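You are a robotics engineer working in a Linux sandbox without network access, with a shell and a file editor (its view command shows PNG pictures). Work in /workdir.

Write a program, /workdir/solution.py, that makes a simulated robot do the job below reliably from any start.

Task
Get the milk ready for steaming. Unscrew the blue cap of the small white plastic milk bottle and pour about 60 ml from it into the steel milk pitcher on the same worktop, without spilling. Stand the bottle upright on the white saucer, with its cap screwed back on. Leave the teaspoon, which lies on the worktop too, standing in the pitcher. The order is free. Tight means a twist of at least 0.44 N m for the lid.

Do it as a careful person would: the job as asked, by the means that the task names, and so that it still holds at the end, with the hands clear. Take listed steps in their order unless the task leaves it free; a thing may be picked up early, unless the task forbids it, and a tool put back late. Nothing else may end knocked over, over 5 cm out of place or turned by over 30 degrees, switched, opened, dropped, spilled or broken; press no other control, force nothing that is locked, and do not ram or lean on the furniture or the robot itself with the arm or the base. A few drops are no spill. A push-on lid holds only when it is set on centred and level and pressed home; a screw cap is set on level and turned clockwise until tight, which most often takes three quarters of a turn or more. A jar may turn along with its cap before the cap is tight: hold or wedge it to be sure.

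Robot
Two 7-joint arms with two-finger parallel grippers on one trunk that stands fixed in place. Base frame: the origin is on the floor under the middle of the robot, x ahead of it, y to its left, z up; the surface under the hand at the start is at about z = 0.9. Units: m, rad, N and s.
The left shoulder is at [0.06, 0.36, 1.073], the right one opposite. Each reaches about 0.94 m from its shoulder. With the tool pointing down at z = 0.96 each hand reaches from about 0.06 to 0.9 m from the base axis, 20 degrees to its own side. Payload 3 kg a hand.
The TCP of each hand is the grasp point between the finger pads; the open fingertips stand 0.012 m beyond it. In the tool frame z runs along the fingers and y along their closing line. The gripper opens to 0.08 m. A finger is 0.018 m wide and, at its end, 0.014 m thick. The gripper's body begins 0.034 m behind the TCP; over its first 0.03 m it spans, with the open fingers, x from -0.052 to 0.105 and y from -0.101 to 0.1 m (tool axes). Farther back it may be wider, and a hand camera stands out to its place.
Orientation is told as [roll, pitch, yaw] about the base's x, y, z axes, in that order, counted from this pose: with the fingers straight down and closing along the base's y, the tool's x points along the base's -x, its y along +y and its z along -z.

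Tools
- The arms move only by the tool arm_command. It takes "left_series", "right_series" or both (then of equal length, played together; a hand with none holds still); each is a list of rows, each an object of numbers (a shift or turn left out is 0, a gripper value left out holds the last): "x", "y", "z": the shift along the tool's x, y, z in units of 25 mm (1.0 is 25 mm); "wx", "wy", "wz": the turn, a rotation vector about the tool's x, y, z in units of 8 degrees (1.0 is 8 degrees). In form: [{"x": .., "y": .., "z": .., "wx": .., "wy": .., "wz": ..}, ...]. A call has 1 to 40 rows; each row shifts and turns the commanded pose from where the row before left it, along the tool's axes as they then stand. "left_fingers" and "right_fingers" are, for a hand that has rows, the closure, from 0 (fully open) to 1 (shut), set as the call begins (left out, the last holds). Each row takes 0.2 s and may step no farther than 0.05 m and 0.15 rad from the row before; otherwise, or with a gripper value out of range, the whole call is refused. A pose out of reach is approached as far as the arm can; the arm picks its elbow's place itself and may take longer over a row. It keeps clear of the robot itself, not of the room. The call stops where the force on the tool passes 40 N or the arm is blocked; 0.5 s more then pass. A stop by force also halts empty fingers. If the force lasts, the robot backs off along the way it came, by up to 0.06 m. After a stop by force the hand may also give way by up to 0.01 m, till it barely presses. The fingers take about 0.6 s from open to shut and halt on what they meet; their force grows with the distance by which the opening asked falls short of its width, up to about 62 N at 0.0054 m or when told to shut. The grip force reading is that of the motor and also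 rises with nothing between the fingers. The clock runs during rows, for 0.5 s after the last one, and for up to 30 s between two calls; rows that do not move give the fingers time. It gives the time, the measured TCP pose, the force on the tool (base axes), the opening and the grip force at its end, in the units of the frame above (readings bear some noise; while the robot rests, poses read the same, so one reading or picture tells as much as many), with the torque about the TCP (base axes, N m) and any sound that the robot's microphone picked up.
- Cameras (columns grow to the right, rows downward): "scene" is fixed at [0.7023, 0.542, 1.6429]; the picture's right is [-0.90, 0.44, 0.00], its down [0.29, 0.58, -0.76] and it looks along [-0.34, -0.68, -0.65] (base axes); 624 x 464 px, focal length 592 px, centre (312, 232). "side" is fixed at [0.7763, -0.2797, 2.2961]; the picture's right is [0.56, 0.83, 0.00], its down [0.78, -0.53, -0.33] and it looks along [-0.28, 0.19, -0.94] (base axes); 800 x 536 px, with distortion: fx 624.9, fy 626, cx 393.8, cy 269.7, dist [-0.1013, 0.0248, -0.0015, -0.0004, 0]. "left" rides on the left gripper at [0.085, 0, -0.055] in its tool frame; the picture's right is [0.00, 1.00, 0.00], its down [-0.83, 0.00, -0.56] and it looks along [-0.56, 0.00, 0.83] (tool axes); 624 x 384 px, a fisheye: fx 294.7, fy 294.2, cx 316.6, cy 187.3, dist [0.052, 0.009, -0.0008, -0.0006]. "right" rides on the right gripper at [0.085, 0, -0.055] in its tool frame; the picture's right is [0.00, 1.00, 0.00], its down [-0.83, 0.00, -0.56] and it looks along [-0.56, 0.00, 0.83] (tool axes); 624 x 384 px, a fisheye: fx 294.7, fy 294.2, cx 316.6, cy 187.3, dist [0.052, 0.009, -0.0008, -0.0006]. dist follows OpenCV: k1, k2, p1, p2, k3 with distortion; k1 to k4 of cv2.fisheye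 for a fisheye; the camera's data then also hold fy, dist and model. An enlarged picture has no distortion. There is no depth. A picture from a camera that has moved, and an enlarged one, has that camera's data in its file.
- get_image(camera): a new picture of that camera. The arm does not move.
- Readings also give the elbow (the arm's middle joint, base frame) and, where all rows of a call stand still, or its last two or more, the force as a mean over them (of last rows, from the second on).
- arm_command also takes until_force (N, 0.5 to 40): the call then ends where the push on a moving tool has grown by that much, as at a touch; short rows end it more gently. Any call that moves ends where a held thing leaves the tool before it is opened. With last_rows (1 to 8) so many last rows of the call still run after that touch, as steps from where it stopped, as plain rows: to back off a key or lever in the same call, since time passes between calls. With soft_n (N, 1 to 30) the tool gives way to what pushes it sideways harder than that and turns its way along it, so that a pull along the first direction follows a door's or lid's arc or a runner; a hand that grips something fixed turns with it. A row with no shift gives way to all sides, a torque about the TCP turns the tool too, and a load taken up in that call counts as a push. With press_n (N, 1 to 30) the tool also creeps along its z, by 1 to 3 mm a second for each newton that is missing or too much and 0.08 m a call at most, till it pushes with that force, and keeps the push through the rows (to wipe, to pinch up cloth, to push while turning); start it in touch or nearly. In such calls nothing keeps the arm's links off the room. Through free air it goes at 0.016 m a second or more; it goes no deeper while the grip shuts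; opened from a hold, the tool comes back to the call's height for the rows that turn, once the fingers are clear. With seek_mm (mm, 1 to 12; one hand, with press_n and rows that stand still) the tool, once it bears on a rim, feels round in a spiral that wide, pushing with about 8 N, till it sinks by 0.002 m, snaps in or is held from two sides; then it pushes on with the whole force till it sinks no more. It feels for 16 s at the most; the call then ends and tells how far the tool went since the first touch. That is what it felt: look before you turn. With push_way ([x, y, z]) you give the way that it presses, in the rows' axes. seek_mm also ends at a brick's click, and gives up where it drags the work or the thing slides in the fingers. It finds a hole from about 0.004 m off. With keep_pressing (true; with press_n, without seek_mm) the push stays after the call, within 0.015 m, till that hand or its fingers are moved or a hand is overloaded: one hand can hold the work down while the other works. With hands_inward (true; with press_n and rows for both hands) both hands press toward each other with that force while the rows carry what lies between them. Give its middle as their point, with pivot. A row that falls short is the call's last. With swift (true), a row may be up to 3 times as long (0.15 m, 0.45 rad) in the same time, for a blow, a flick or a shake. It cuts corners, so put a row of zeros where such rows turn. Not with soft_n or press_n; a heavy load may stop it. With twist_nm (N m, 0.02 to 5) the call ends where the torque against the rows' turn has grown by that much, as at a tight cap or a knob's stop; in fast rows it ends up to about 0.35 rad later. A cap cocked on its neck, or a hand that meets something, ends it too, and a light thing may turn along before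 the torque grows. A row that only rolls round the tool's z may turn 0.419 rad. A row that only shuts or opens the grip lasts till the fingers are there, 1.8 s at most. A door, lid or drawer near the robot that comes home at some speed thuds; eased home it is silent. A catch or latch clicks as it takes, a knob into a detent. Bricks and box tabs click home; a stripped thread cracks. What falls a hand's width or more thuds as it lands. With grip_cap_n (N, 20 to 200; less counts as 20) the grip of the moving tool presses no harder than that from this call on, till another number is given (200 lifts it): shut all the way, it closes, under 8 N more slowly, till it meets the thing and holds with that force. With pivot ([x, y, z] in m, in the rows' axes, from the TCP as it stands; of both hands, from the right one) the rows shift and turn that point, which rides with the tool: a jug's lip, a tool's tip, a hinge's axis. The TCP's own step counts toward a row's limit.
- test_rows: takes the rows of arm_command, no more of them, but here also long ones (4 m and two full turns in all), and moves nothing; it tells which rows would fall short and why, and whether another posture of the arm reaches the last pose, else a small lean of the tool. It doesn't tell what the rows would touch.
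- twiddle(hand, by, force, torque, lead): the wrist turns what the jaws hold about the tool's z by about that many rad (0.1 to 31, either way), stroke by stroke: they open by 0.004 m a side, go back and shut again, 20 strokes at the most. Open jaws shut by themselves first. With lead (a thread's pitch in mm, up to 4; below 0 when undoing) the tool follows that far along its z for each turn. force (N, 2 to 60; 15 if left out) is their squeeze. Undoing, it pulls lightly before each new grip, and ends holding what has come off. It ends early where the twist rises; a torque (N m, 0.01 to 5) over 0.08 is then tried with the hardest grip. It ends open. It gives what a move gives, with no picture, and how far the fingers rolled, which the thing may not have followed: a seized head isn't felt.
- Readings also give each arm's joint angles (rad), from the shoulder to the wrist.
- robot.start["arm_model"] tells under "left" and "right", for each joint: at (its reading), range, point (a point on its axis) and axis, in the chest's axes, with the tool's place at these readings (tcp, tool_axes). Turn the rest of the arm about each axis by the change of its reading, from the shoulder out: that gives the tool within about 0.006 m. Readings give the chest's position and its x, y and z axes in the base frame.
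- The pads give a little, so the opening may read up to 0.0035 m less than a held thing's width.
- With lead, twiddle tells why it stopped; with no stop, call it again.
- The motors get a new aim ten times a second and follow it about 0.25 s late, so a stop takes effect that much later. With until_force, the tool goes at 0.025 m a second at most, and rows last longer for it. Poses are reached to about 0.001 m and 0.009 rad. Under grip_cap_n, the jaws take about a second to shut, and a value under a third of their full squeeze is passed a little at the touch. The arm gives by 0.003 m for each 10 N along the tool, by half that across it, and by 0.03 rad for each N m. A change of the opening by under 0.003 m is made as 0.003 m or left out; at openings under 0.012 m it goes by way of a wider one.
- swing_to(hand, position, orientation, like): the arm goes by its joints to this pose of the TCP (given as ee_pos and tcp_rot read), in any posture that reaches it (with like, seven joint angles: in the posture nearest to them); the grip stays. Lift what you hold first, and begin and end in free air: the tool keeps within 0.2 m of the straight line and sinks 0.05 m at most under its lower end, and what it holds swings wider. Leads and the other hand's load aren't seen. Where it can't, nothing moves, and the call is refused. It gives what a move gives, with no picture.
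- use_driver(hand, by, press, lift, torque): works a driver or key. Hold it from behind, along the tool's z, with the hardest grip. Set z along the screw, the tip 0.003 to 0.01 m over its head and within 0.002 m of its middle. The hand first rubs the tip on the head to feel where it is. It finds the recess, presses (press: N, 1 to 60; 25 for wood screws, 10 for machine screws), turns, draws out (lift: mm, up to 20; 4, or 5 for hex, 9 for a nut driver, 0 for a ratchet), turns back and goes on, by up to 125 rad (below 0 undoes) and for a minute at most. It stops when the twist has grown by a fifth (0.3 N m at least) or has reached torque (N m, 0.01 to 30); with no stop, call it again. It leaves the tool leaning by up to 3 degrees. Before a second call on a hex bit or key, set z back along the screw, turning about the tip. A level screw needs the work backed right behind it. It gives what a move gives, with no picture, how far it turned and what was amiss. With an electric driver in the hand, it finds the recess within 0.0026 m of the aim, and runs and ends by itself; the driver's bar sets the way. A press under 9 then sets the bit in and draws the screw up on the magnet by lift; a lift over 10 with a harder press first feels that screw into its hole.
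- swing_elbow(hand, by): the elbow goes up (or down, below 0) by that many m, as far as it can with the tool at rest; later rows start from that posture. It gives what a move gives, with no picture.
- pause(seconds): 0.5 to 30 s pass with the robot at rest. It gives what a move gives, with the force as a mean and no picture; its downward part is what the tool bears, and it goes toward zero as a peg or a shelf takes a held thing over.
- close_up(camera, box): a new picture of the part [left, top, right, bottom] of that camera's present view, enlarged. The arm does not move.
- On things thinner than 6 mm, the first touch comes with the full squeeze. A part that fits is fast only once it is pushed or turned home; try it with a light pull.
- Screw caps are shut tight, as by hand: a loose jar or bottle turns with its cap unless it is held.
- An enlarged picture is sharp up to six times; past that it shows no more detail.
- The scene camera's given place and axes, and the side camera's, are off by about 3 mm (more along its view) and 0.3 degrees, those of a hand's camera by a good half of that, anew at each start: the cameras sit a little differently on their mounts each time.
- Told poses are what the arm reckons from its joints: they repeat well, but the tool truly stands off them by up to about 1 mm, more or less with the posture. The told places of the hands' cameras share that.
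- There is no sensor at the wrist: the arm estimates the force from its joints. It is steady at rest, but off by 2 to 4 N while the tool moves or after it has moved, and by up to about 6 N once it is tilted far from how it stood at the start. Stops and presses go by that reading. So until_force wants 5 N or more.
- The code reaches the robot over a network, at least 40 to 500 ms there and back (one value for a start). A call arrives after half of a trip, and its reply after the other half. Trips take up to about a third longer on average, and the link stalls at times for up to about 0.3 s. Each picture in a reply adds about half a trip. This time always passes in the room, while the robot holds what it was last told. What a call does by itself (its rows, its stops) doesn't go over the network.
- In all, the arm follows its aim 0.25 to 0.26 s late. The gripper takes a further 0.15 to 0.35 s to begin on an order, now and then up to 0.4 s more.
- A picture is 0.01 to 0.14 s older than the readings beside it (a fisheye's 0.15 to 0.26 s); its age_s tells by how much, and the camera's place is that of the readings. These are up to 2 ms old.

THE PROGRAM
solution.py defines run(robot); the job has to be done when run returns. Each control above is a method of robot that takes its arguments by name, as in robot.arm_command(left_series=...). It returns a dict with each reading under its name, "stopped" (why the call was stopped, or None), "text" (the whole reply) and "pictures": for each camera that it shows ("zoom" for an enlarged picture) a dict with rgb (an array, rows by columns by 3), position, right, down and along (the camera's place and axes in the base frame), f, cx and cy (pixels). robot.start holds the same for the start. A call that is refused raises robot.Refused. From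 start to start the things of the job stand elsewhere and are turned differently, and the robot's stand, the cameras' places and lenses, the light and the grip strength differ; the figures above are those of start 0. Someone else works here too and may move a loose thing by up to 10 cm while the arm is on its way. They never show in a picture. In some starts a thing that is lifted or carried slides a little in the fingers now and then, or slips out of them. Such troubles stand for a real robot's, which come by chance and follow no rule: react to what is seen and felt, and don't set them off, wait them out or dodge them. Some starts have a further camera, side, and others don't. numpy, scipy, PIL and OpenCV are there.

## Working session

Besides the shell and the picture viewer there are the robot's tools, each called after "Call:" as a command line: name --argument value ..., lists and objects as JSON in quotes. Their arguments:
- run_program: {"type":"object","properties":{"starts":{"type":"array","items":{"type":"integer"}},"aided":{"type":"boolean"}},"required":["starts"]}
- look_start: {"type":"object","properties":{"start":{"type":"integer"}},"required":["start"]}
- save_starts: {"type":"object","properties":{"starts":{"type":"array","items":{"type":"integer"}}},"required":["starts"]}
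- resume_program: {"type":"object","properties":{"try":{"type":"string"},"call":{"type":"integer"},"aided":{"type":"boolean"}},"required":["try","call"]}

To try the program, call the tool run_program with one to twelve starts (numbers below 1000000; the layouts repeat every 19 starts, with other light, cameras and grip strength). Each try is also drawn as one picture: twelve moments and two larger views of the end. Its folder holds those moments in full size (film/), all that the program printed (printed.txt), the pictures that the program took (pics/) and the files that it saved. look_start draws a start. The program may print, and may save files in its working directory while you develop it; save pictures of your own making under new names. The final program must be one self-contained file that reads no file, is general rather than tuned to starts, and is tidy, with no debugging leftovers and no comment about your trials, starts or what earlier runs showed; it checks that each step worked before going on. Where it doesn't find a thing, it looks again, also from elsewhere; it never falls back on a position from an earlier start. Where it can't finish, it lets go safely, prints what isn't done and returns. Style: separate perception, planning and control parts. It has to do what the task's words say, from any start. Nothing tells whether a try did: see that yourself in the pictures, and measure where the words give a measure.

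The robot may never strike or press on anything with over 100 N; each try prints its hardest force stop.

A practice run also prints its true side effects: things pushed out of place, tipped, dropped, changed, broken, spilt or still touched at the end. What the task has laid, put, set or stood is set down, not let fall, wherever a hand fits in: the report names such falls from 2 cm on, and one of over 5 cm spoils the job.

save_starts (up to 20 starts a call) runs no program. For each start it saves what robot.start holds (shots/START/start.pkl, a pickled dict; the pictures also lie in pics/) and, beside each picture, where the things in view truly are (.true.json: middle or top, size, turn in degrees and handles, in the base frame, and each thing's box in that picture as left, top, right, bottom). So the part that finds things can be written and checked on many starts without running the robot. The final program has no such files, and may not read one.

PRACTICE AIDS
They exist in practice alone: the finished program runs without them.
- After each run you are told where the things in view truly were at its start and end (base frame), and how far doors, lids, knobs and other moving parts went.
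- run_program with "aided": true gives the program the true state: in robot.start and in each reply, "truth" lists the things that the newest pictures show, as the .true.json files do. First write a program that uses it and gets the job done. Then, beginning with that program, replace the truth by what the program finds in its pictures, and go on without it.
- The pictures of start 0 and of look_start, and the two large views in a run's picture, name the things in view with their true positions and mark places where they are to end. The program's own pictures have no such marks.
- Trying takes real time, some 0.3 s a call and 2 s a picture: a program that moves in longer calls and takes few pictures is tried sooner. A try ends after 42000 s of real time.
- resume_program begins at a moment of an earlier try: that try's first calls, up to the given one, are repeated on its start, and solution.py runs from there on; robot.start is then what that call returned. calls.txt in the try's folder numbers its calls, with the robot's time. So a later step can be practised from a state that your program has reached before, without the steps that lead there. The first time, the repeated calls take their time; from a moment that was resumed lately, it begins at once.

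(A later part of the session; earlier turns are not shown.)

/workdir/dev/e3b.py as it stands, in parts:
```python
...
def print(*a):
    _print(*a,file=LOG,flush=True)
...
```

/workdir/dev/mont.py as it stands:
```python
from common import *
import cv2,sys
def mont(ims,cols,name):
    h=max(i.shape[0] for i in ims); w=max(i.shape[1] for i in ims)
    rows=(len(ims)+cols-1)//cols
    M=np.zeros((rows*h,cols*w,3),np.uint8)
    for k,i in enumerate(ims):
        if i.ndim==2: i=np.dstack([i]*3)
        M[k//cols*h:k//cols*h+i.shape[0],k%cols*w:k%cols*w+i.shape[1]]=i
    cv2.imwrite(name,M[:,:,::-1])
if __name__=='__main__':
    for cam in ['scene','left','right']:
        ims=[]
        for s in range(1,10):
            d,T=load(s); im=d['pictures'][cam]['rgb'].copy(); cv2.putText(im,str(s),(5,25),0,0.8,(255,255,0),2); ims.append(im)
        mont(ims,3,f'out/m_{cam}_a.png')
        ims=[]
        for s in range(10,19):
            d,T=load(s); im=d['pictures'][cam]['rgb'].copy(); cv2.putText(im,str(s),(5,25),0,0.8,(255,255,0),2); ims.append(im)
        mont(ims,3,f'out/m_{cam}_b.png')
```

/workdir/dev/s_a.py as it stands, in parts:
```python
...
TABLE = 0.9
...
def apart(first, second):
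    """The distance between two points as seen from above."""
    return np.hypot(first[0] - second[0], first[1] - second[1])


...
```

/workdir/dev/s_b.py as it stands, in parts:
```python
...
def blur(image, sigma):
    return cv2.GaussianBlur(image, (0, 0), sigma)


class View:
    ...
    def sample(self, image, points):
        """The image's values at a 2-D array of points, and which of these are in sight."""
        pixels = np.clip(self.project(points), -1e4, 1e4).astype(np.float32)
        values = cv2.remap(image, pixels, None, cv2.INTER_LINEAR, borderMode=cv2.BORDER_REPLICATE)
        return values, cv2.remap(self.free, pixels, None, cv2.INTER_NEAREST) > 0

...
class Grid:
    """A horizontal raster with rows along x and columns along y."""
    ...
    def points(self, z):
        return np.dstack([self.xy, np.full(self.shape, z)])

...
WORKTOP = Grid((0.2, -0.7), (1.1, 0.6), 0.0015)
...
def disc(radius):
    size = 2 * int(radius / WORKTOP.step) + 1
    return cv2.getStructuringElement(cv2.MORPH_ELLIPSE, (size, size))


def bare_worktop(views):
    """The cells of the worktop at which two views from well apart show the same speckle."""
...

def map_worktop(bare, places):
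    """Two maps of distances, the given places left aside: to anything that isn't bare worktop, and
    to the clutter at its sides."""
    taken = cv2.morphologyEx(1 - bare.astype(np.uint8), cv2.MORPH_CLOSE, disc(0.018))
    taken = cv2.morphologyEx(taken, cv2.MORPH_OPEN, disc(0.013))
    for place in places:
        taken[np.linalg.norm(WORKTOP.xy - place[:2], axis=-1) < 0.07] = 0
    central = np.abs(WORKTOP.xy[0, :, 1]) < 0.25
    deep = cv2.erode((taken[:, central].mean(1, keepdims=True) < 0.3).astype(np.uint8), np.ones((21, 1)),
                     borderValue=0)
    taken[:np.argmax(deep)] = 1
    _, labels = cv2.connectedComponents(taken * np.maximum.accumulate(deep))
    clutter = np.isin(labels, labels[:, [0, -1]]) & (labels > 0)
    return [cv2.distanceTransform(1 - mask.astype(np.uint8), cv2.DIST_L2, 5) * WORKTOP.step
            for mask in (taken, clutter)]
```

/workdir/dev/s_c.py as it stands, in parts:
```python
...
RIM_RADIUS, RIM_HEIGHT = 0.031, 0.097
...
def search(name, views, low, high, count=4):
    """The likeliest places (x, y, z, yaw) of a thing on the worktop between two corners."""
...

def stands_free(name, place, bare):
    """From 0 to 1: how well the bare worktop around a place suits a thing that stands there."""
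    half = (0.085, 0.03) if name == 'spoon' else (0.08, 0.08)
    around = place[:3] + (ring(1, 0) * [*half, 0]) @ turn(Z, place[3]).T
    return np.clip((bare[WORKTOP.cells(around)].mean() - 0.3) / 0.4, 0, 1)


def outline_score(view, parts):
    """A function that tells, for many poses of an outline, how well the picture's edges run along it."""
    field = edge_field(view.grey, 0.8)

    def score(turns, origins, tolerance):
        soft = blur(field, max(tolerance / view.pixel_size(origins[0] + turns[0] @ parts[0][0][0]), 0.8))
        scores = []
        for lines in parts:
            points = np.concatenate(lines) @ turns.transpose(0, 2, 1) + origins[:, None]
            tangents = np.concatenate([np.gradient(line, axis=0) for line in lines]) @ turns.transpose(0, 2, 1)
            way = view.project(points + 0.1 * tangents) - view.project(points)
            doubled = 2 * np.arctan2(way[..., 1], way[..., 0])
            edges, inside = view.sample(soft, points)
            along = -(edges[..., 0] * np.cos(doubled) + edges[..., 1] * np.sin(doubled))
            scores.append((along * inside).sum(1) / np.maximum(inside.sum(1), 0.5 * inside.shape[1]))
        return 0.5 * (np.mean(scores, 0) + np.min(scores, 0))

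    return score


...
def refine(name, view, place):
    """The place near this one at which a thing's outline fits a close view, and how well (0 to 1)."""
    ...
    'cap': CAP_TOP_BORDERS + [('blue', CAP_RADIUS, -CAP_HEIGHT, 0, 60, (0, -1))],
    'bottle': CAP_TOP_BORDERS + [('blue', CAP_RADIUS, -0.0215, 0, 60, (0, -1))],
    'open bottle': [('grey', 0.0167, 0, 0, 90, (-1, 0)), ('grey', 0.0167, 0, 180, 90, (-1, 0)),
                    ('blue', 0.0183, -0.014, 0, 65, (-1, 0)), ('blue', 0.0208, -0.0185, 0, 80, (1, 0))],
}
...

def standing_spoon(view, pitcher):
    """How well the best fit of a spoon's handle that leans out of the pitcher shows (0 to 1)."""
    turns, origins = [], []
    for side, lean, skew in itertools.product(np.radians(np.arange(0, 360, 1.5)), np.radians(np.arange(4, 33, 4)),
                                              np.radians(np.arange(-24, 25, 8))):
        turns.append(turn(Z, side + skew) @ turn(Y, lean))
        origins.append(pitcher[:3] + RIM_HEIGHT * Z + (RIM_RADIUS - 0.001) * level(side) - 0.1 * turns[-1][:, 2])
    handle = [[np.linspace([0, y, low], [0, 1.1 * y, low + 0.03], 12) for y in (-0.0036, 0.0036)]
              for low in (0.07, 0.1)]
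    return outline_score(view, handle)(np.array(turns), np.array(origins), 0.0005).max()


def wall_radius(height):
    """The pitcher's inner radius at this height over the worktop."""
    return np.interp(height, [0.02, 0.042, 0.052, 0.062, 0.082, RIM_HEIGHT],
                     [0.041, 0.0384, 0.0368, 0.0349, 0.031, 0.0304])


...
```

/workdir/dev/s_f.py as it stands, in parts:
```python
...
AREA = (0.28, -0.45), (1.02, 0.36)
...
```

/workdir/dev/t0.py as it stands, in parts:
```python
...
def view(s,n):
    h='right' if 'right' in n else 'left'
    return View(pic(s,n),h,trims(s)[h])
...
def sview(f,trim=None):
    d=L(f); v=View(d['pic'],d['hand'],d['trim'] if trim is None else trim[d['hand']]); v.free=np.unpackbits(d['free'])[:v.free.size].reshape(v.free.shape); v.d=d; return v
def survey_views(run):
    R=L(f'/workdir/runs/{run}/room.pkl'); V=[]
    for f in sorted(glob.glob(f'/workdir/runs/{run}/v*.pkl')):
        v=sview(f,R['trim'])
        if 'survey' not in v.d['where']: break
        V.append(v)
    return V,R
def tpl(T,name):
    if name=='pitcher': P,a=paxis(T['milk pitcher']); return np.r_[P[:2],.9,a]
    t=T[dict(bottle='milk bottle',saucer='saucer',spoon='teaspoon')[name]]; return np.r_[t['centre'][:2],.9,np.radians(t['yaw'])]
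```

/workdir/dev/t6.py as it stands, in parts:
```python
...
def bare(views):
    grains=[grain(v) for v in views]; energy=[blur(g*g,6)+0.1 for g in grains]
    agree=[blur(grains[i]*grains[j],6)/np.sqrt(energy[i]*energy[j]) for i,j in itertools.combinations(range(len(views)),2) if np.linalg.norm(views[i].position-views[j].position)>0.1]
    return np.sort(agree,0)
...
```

View /workdir/dev/out/a.png

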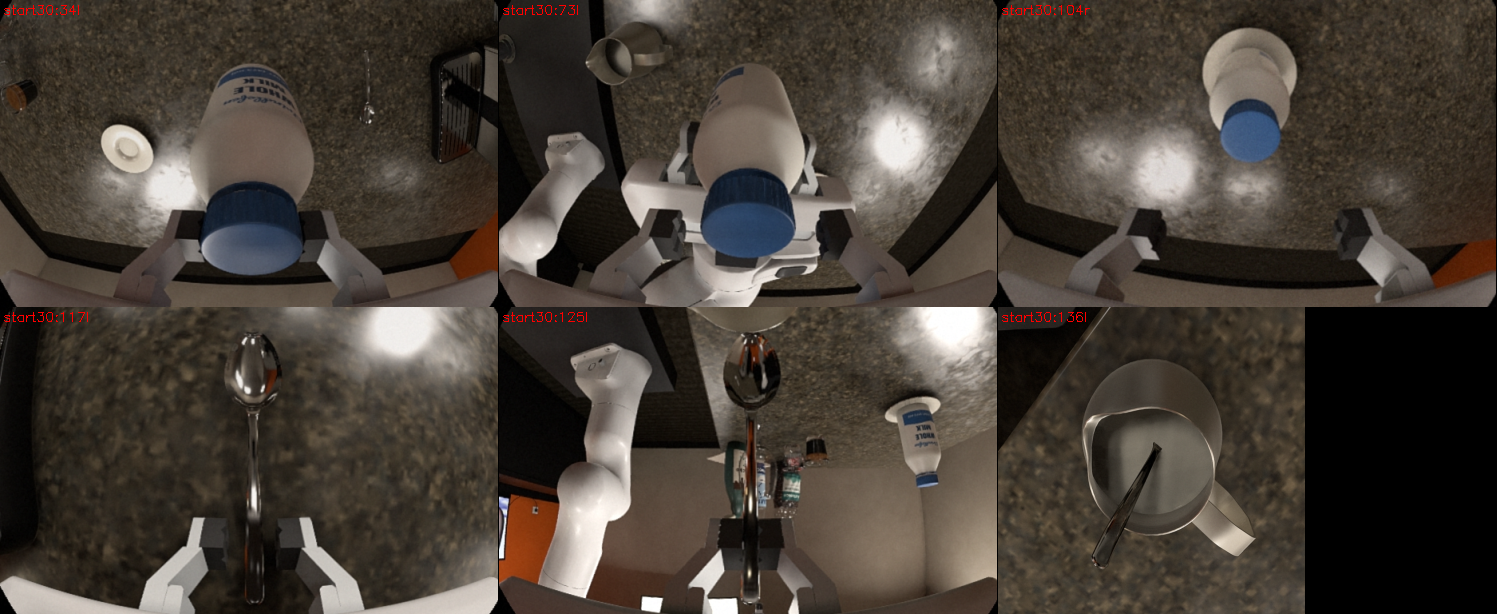

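```bash
cd /workdir/dev; ls -la s_*.py wrap.py
```

```text
-rw-r--r-- 1 agent agent  3481 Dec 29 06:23 s_a.py
-rw-r--r-- 1 agent agent  8011 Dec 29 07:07 s_b.py
-rw-r--r-- 1 agent agent 13301 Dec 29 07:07 s_c.py
-rw-r--r-- 1 agent agent 18203 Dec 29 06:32 s_d.py
-rw-r--r-- 1 agent agent  5574 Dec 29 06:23 s_e.py
-rw-r--r-- 1 agent agent 14915 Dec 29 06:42 s_f.py
-rw-r--r-- 1 agent agent  3727 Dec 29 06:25 wrap.py
```

```bash
cd /workdir/dev; python3 - <<'E'
import re
s=open('s_c.py').read()
# drop stands_free
a=s.index('def stands_free'); b=s.index('def outline_score'); s=s[:a]+s[b:]
s=s.replace("-0.0215, 0, 60","-0.0203, 0, 60").replace("    'open bottle': [('grey', 0.0167, 0, 0, 90, (-1, 0)), ('grey', 0.0167, 0, 180, 90, (-1, 0)),\n                    ('blue'","    'body': [('grey', 0.0167, 0, 0, 90, (-1, 0)), ('grey', 0.0167, 0, 180, 90, (-1, 0)),\n             ('blue'")
a=s.index('def standing_spoon'); b=s.index('def wall_radius')
s=s[:a]+'''def handle_contrast(view, pitcher):
    """How clearly a spoon's handle crosses the plain milk, in a view from over the pitcher."""
    grid = Grid(pitcher[:2] - 0.04, pitcher[:2] + 0.04, 0.0005)
    grey = view.sample(view.grey, grid.points(TABLE + RIM_HEIGHT))[0]
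    inner = np.linalg.norm(grid.xy - pitcher[:2], axis=-1) < 0.017
    across, along = np.meshgrid(*[np.arange(-0.012, 0.0121, grid.step)] * 2)
    best = 0
    for yaw in np.arange(0, np.pi, np.pi / 24):
        u, v = along * np.cos(yaw) + across * np.sin(yaw), across * np.cos(yaw) - along * np.sin(yaw)
        bands = [(np.abs(u) < 0.008) & (np.abs(v - offset) < 0.001) for offset in (-0.005, 0, 0.005)]
        left, middle, right = [cv2.filter2D(grey, -1, band / band.sum()) for band in bands]
        ridge = np.maximum(np.minimum(left, right) - middle, middle - np.maximum(left, right))
        best = max(best, ridge[inner].max())
    return best


'''+s[b:]
open('s_c.py','w').write(s)
s=open('s_b.py').read()
a=s.index('def map_worktop')
s=s[:a]+'''def worktop_span(bare):
    """The x of the worktop's front and back edge."""
    central = np.abs(WORKTOP.xy[0, :, 1]) < 0.25
    deep = blur(bare[:, central].mean(1, keepdims=True), 7)[:, 0] > 0.45
    return WORKTOP.xy[np.flatnonzero(deep)[[0, -1]] if deep.any() else [0, -1], 0, 0]


def map_worktop(bare, places):
    """Two maps of distances, the given places left aside: to anything that isn't bare worktop, and
    to the clutter at its sides."""
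    taken = cv2.morphologyEx(1 - bare.astype(np.uint8), cv2.MORPH_CLOSE, disc(0.018))
    taken = cv2.morphologyEx(taken, cv2.MORPH_OPEN, disc(0.013))
    for place in places:
        taken[np.linalg.norm(WORKTOP.xy - place[:2], axis=-1) < 0.07] = 0
    front, back = worktop_span(bare)
    x = WORKTOP.xy[..., 0]
    taken[x < front] = 1
    _, labels = cv2.connectedComponents(taken * ((x > front + 0.025) & (x < back - 0.025)))
    clutter = np.isin(labels, labels[:, [0, -1]]) & (labels > 0)
    return [cv2.distanceTransform(1 - mask.astype(np.uint8), cv2.DIST_L2, 5) * WORKTOP.step
            for mask in (taken, clutter)]
'''
open('s_b.py','w').write(s)
E
cat > t17.py <<'E'
from t0 import *
RUNS=[r.split('/')[-1] for r in sorted(glob.glob('/workdir/runs/00[78]*'))]
for run,n in [('008_start30',136)]+[(r,52) for r in RUNS]:
    v=sview(f'/workdir/runs/{run}/v{n:03d}.pkl'); t=time.time(); p,f=refine('pitcher',v,v.d['places']['pitcher']); print(run,n,round(f,2),round(handle_contrast(v,p),2),round(time.time()-t,1))
ims=[]
for run in RUNS:
    V,R=survey_views(run); bare=bare_worktop([v for v in V if v.picture.get('model')]); T=V[-1].d['truth']
    b,o=map_worktop(bare,R['places'].values()); sp=worktop_span(bare)
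    print(run,sp,[('T' if apart(g,tpl(T,'spoon'))<.02 else 'f')+str(g[:2]) for g in search('spoon',V,(sp[0]+.03,-.45),AREA[1])])
    ims.append(cv2.resize(np.dstack([bare*120,(b==0)*160,(o==0)*255]).astype(np.uint8),None,fx=.5,fy=.5))
cv2.imwrite('out/a.png',np.vstack([np.hstack(ims[i:i+3]) for i in (0,3,6)]))
E
python3 t17.py
```

```text
008_start30 136 0.65 1.86 0.2
007_start1 52 0.79 0.06 0.1
007_start4 52 0.88 0.07 0.1
007_start7 52 0.83 0.08 0.2
007_start8 52 0.66 0.07 0.1
008_start20 52 0.85 0.07 0.1
008_start23 52 0.81 0.07 0.1
008_start26 52 0.83 0.08 0.1
008_start27 52 0.6 0.08 0.1
008_start30 52 0.53 0.08 0.1
007_start1 [0.2 1.1] ['T[0.55 0.07]', 'f[0.31 0.09]', 'f[0.3  0.19]', 'f[0.26 0.16]']
007_start4 [0.2  1.07] ['T[ 0.43 -0.09]', 'f[0.44 0.34]', 'f[0.51 0.36]', 'f[0.26 0.13]']
007_start7 [0.2 1.1] ['T[0.89 0.21]', 'f[ 0.77 -0.2 ]', 'f[0.88 0.17]', 'f[ 0.71 -0.12]']
007_start8 [0.2 1.1] ['T[0.86 0.19]', 'f[0.3  0.19]', 'f[0.25 0.16]', 'f[0.3  0.09]']
008_start20 [0.2 1.1] ['T[0.55 0.07]', 'f[0.26 0.16]', 'f[0.3  0.19]', 'f[0.31 0.09]']
008_start23 [0.2  1.07] ['T[ 0.43 -0.09]', 'f[0.44 0.34]', 'f[0.49 0.36]', 'f[0.26 0.13]']
008_start26 [0.2 1.1] ['T[0.89 0.21]', 'f[ 0.77 -0.2 ]', 'f[0.88 0.17]', 'f[ 0.71 -0.12]']
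008_start27 [0.2 1.1] ['T[0.86 0.19]', 'f[0.3  0.19]', 'f[0.31 0.1 ]', 'f[0.25 0.16]']
008_start30 [0.2 1.1] ['T[0.58 0.21]', 'f[0.3  0.19]', 'f[0.25 0.16]', 'f[ 0.65 -0.23]']
```

View /workdir/dev/out/a.png

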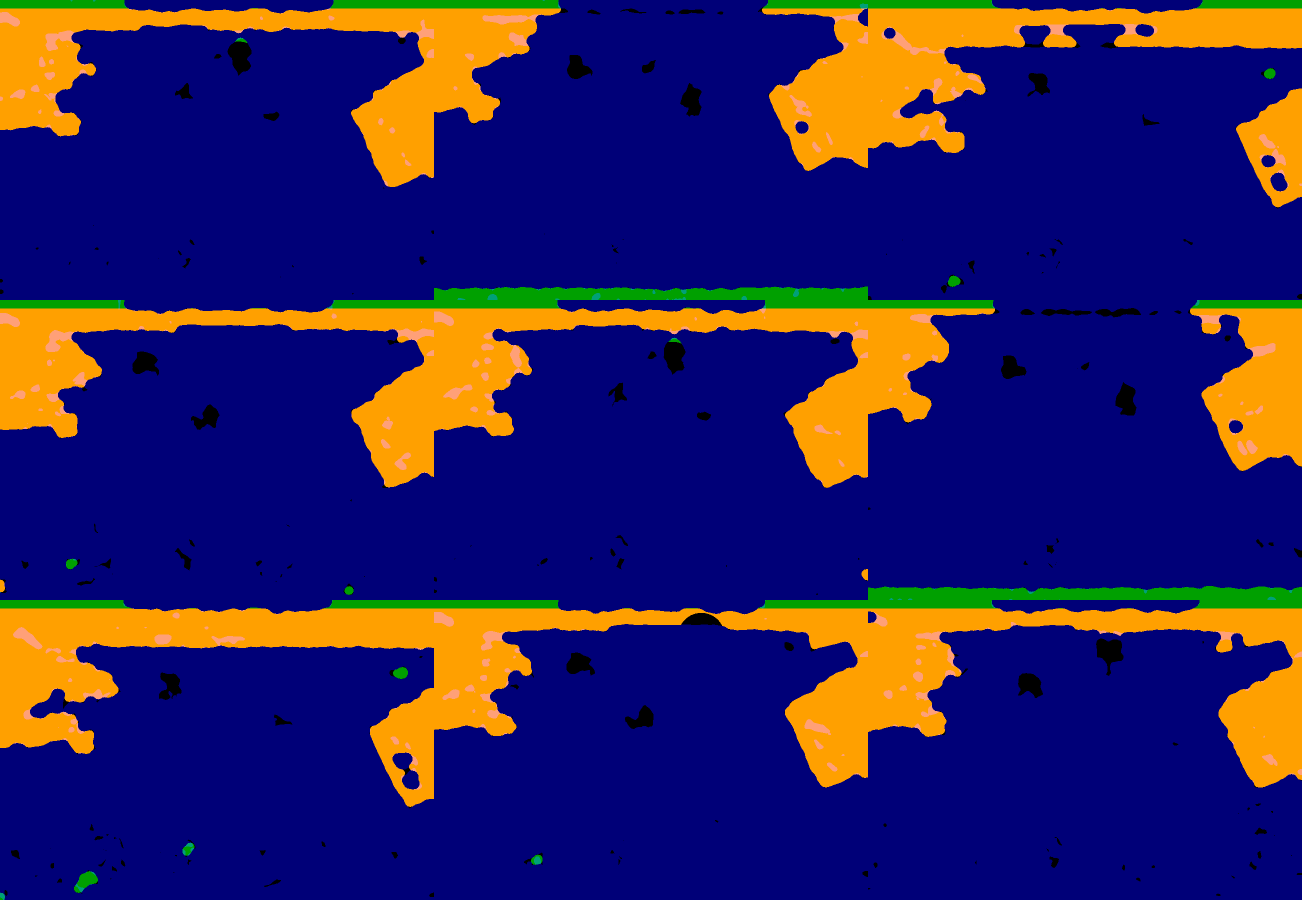

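```bash
cd /workdir/dev; python3 - <<'E'
s=open('s_b.py').read()
a=s.index('def worktop_span'); b=s.index('def map_worktop')
s=s[:a]+'''def worktop_span(bare):
    """The x of the worktop's front and back edge."""
    central = np.abs(WORKTOP.xy[0, :, 1]) < 0.25
    breaks = np.flatnonzero(np.r_[True, bare[1:-1, central].mean(1) < 0.4, True])
    longest = np.diff(breaks).argmax()
    return WORKTOP.xy[breaks[longest:longest + 2], 0, 0]


'''+s[b:]
open('s_b.py','w').write(s)
E
python3 t17.py | tail -9
```

```text
007_start1 [0.28 1.1 ] ['T[0.55 0.07]', 'f[0.31 0.09]', 'f[ 0.63 -0.21]', 'f[0.54 0.35]']
007_start4 [0.2  1.07] ['T[ 0.43 -0.09]', 'f[0.44 0.34]', 'f[0.51 0.36]', 'f[0.26 0.13]']
007_start7 [0.34 1.1 ] ['T[0.89 0.21]', 'f[ 0.77 -0.2 ]', 'f[0.88 0.17]', 'f[ 0.71 -0.12]']
007_start8 [0.28 1.1 ] ['T[0.86 0.19]', 'f[0.31 0.09]', 'f[0.31 0.19]', 'f[0.9  0.25]']
008_start20 [0.28 1.1 ] ['T[0.55 0.07]', 'f[0.31 0.09]', 'f[0.31 0.19]', 'f[0.54 0.35]']
008_start23 [0.24 1.07] ['T[ 0.43 -0.09]', 'f[0.44 0.34]', 'f[0.49 0.36]', 'f[0.54 0.33]']
008_start26 [0.34 1.1 ] ['T[0.89 0.21]', 'f[ 0.77 -0.2 ]', 'f[ 0.71 -0.12]', 'f[0.88 0.17]']
008_start27 [0.27 1.1 ] ['T[0.86 0.19]', 'f[0.3  0.19]', 'f[0.31 0.09]', 'f[ 0.31 -0.13]']
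008_start30 [0.29 1.1 ] ['T[0.59 0.21]', 'f[ 0.65 -0.23]', 'f[ 0.73 -0.19]', 'f[0.54 0.35]']
```

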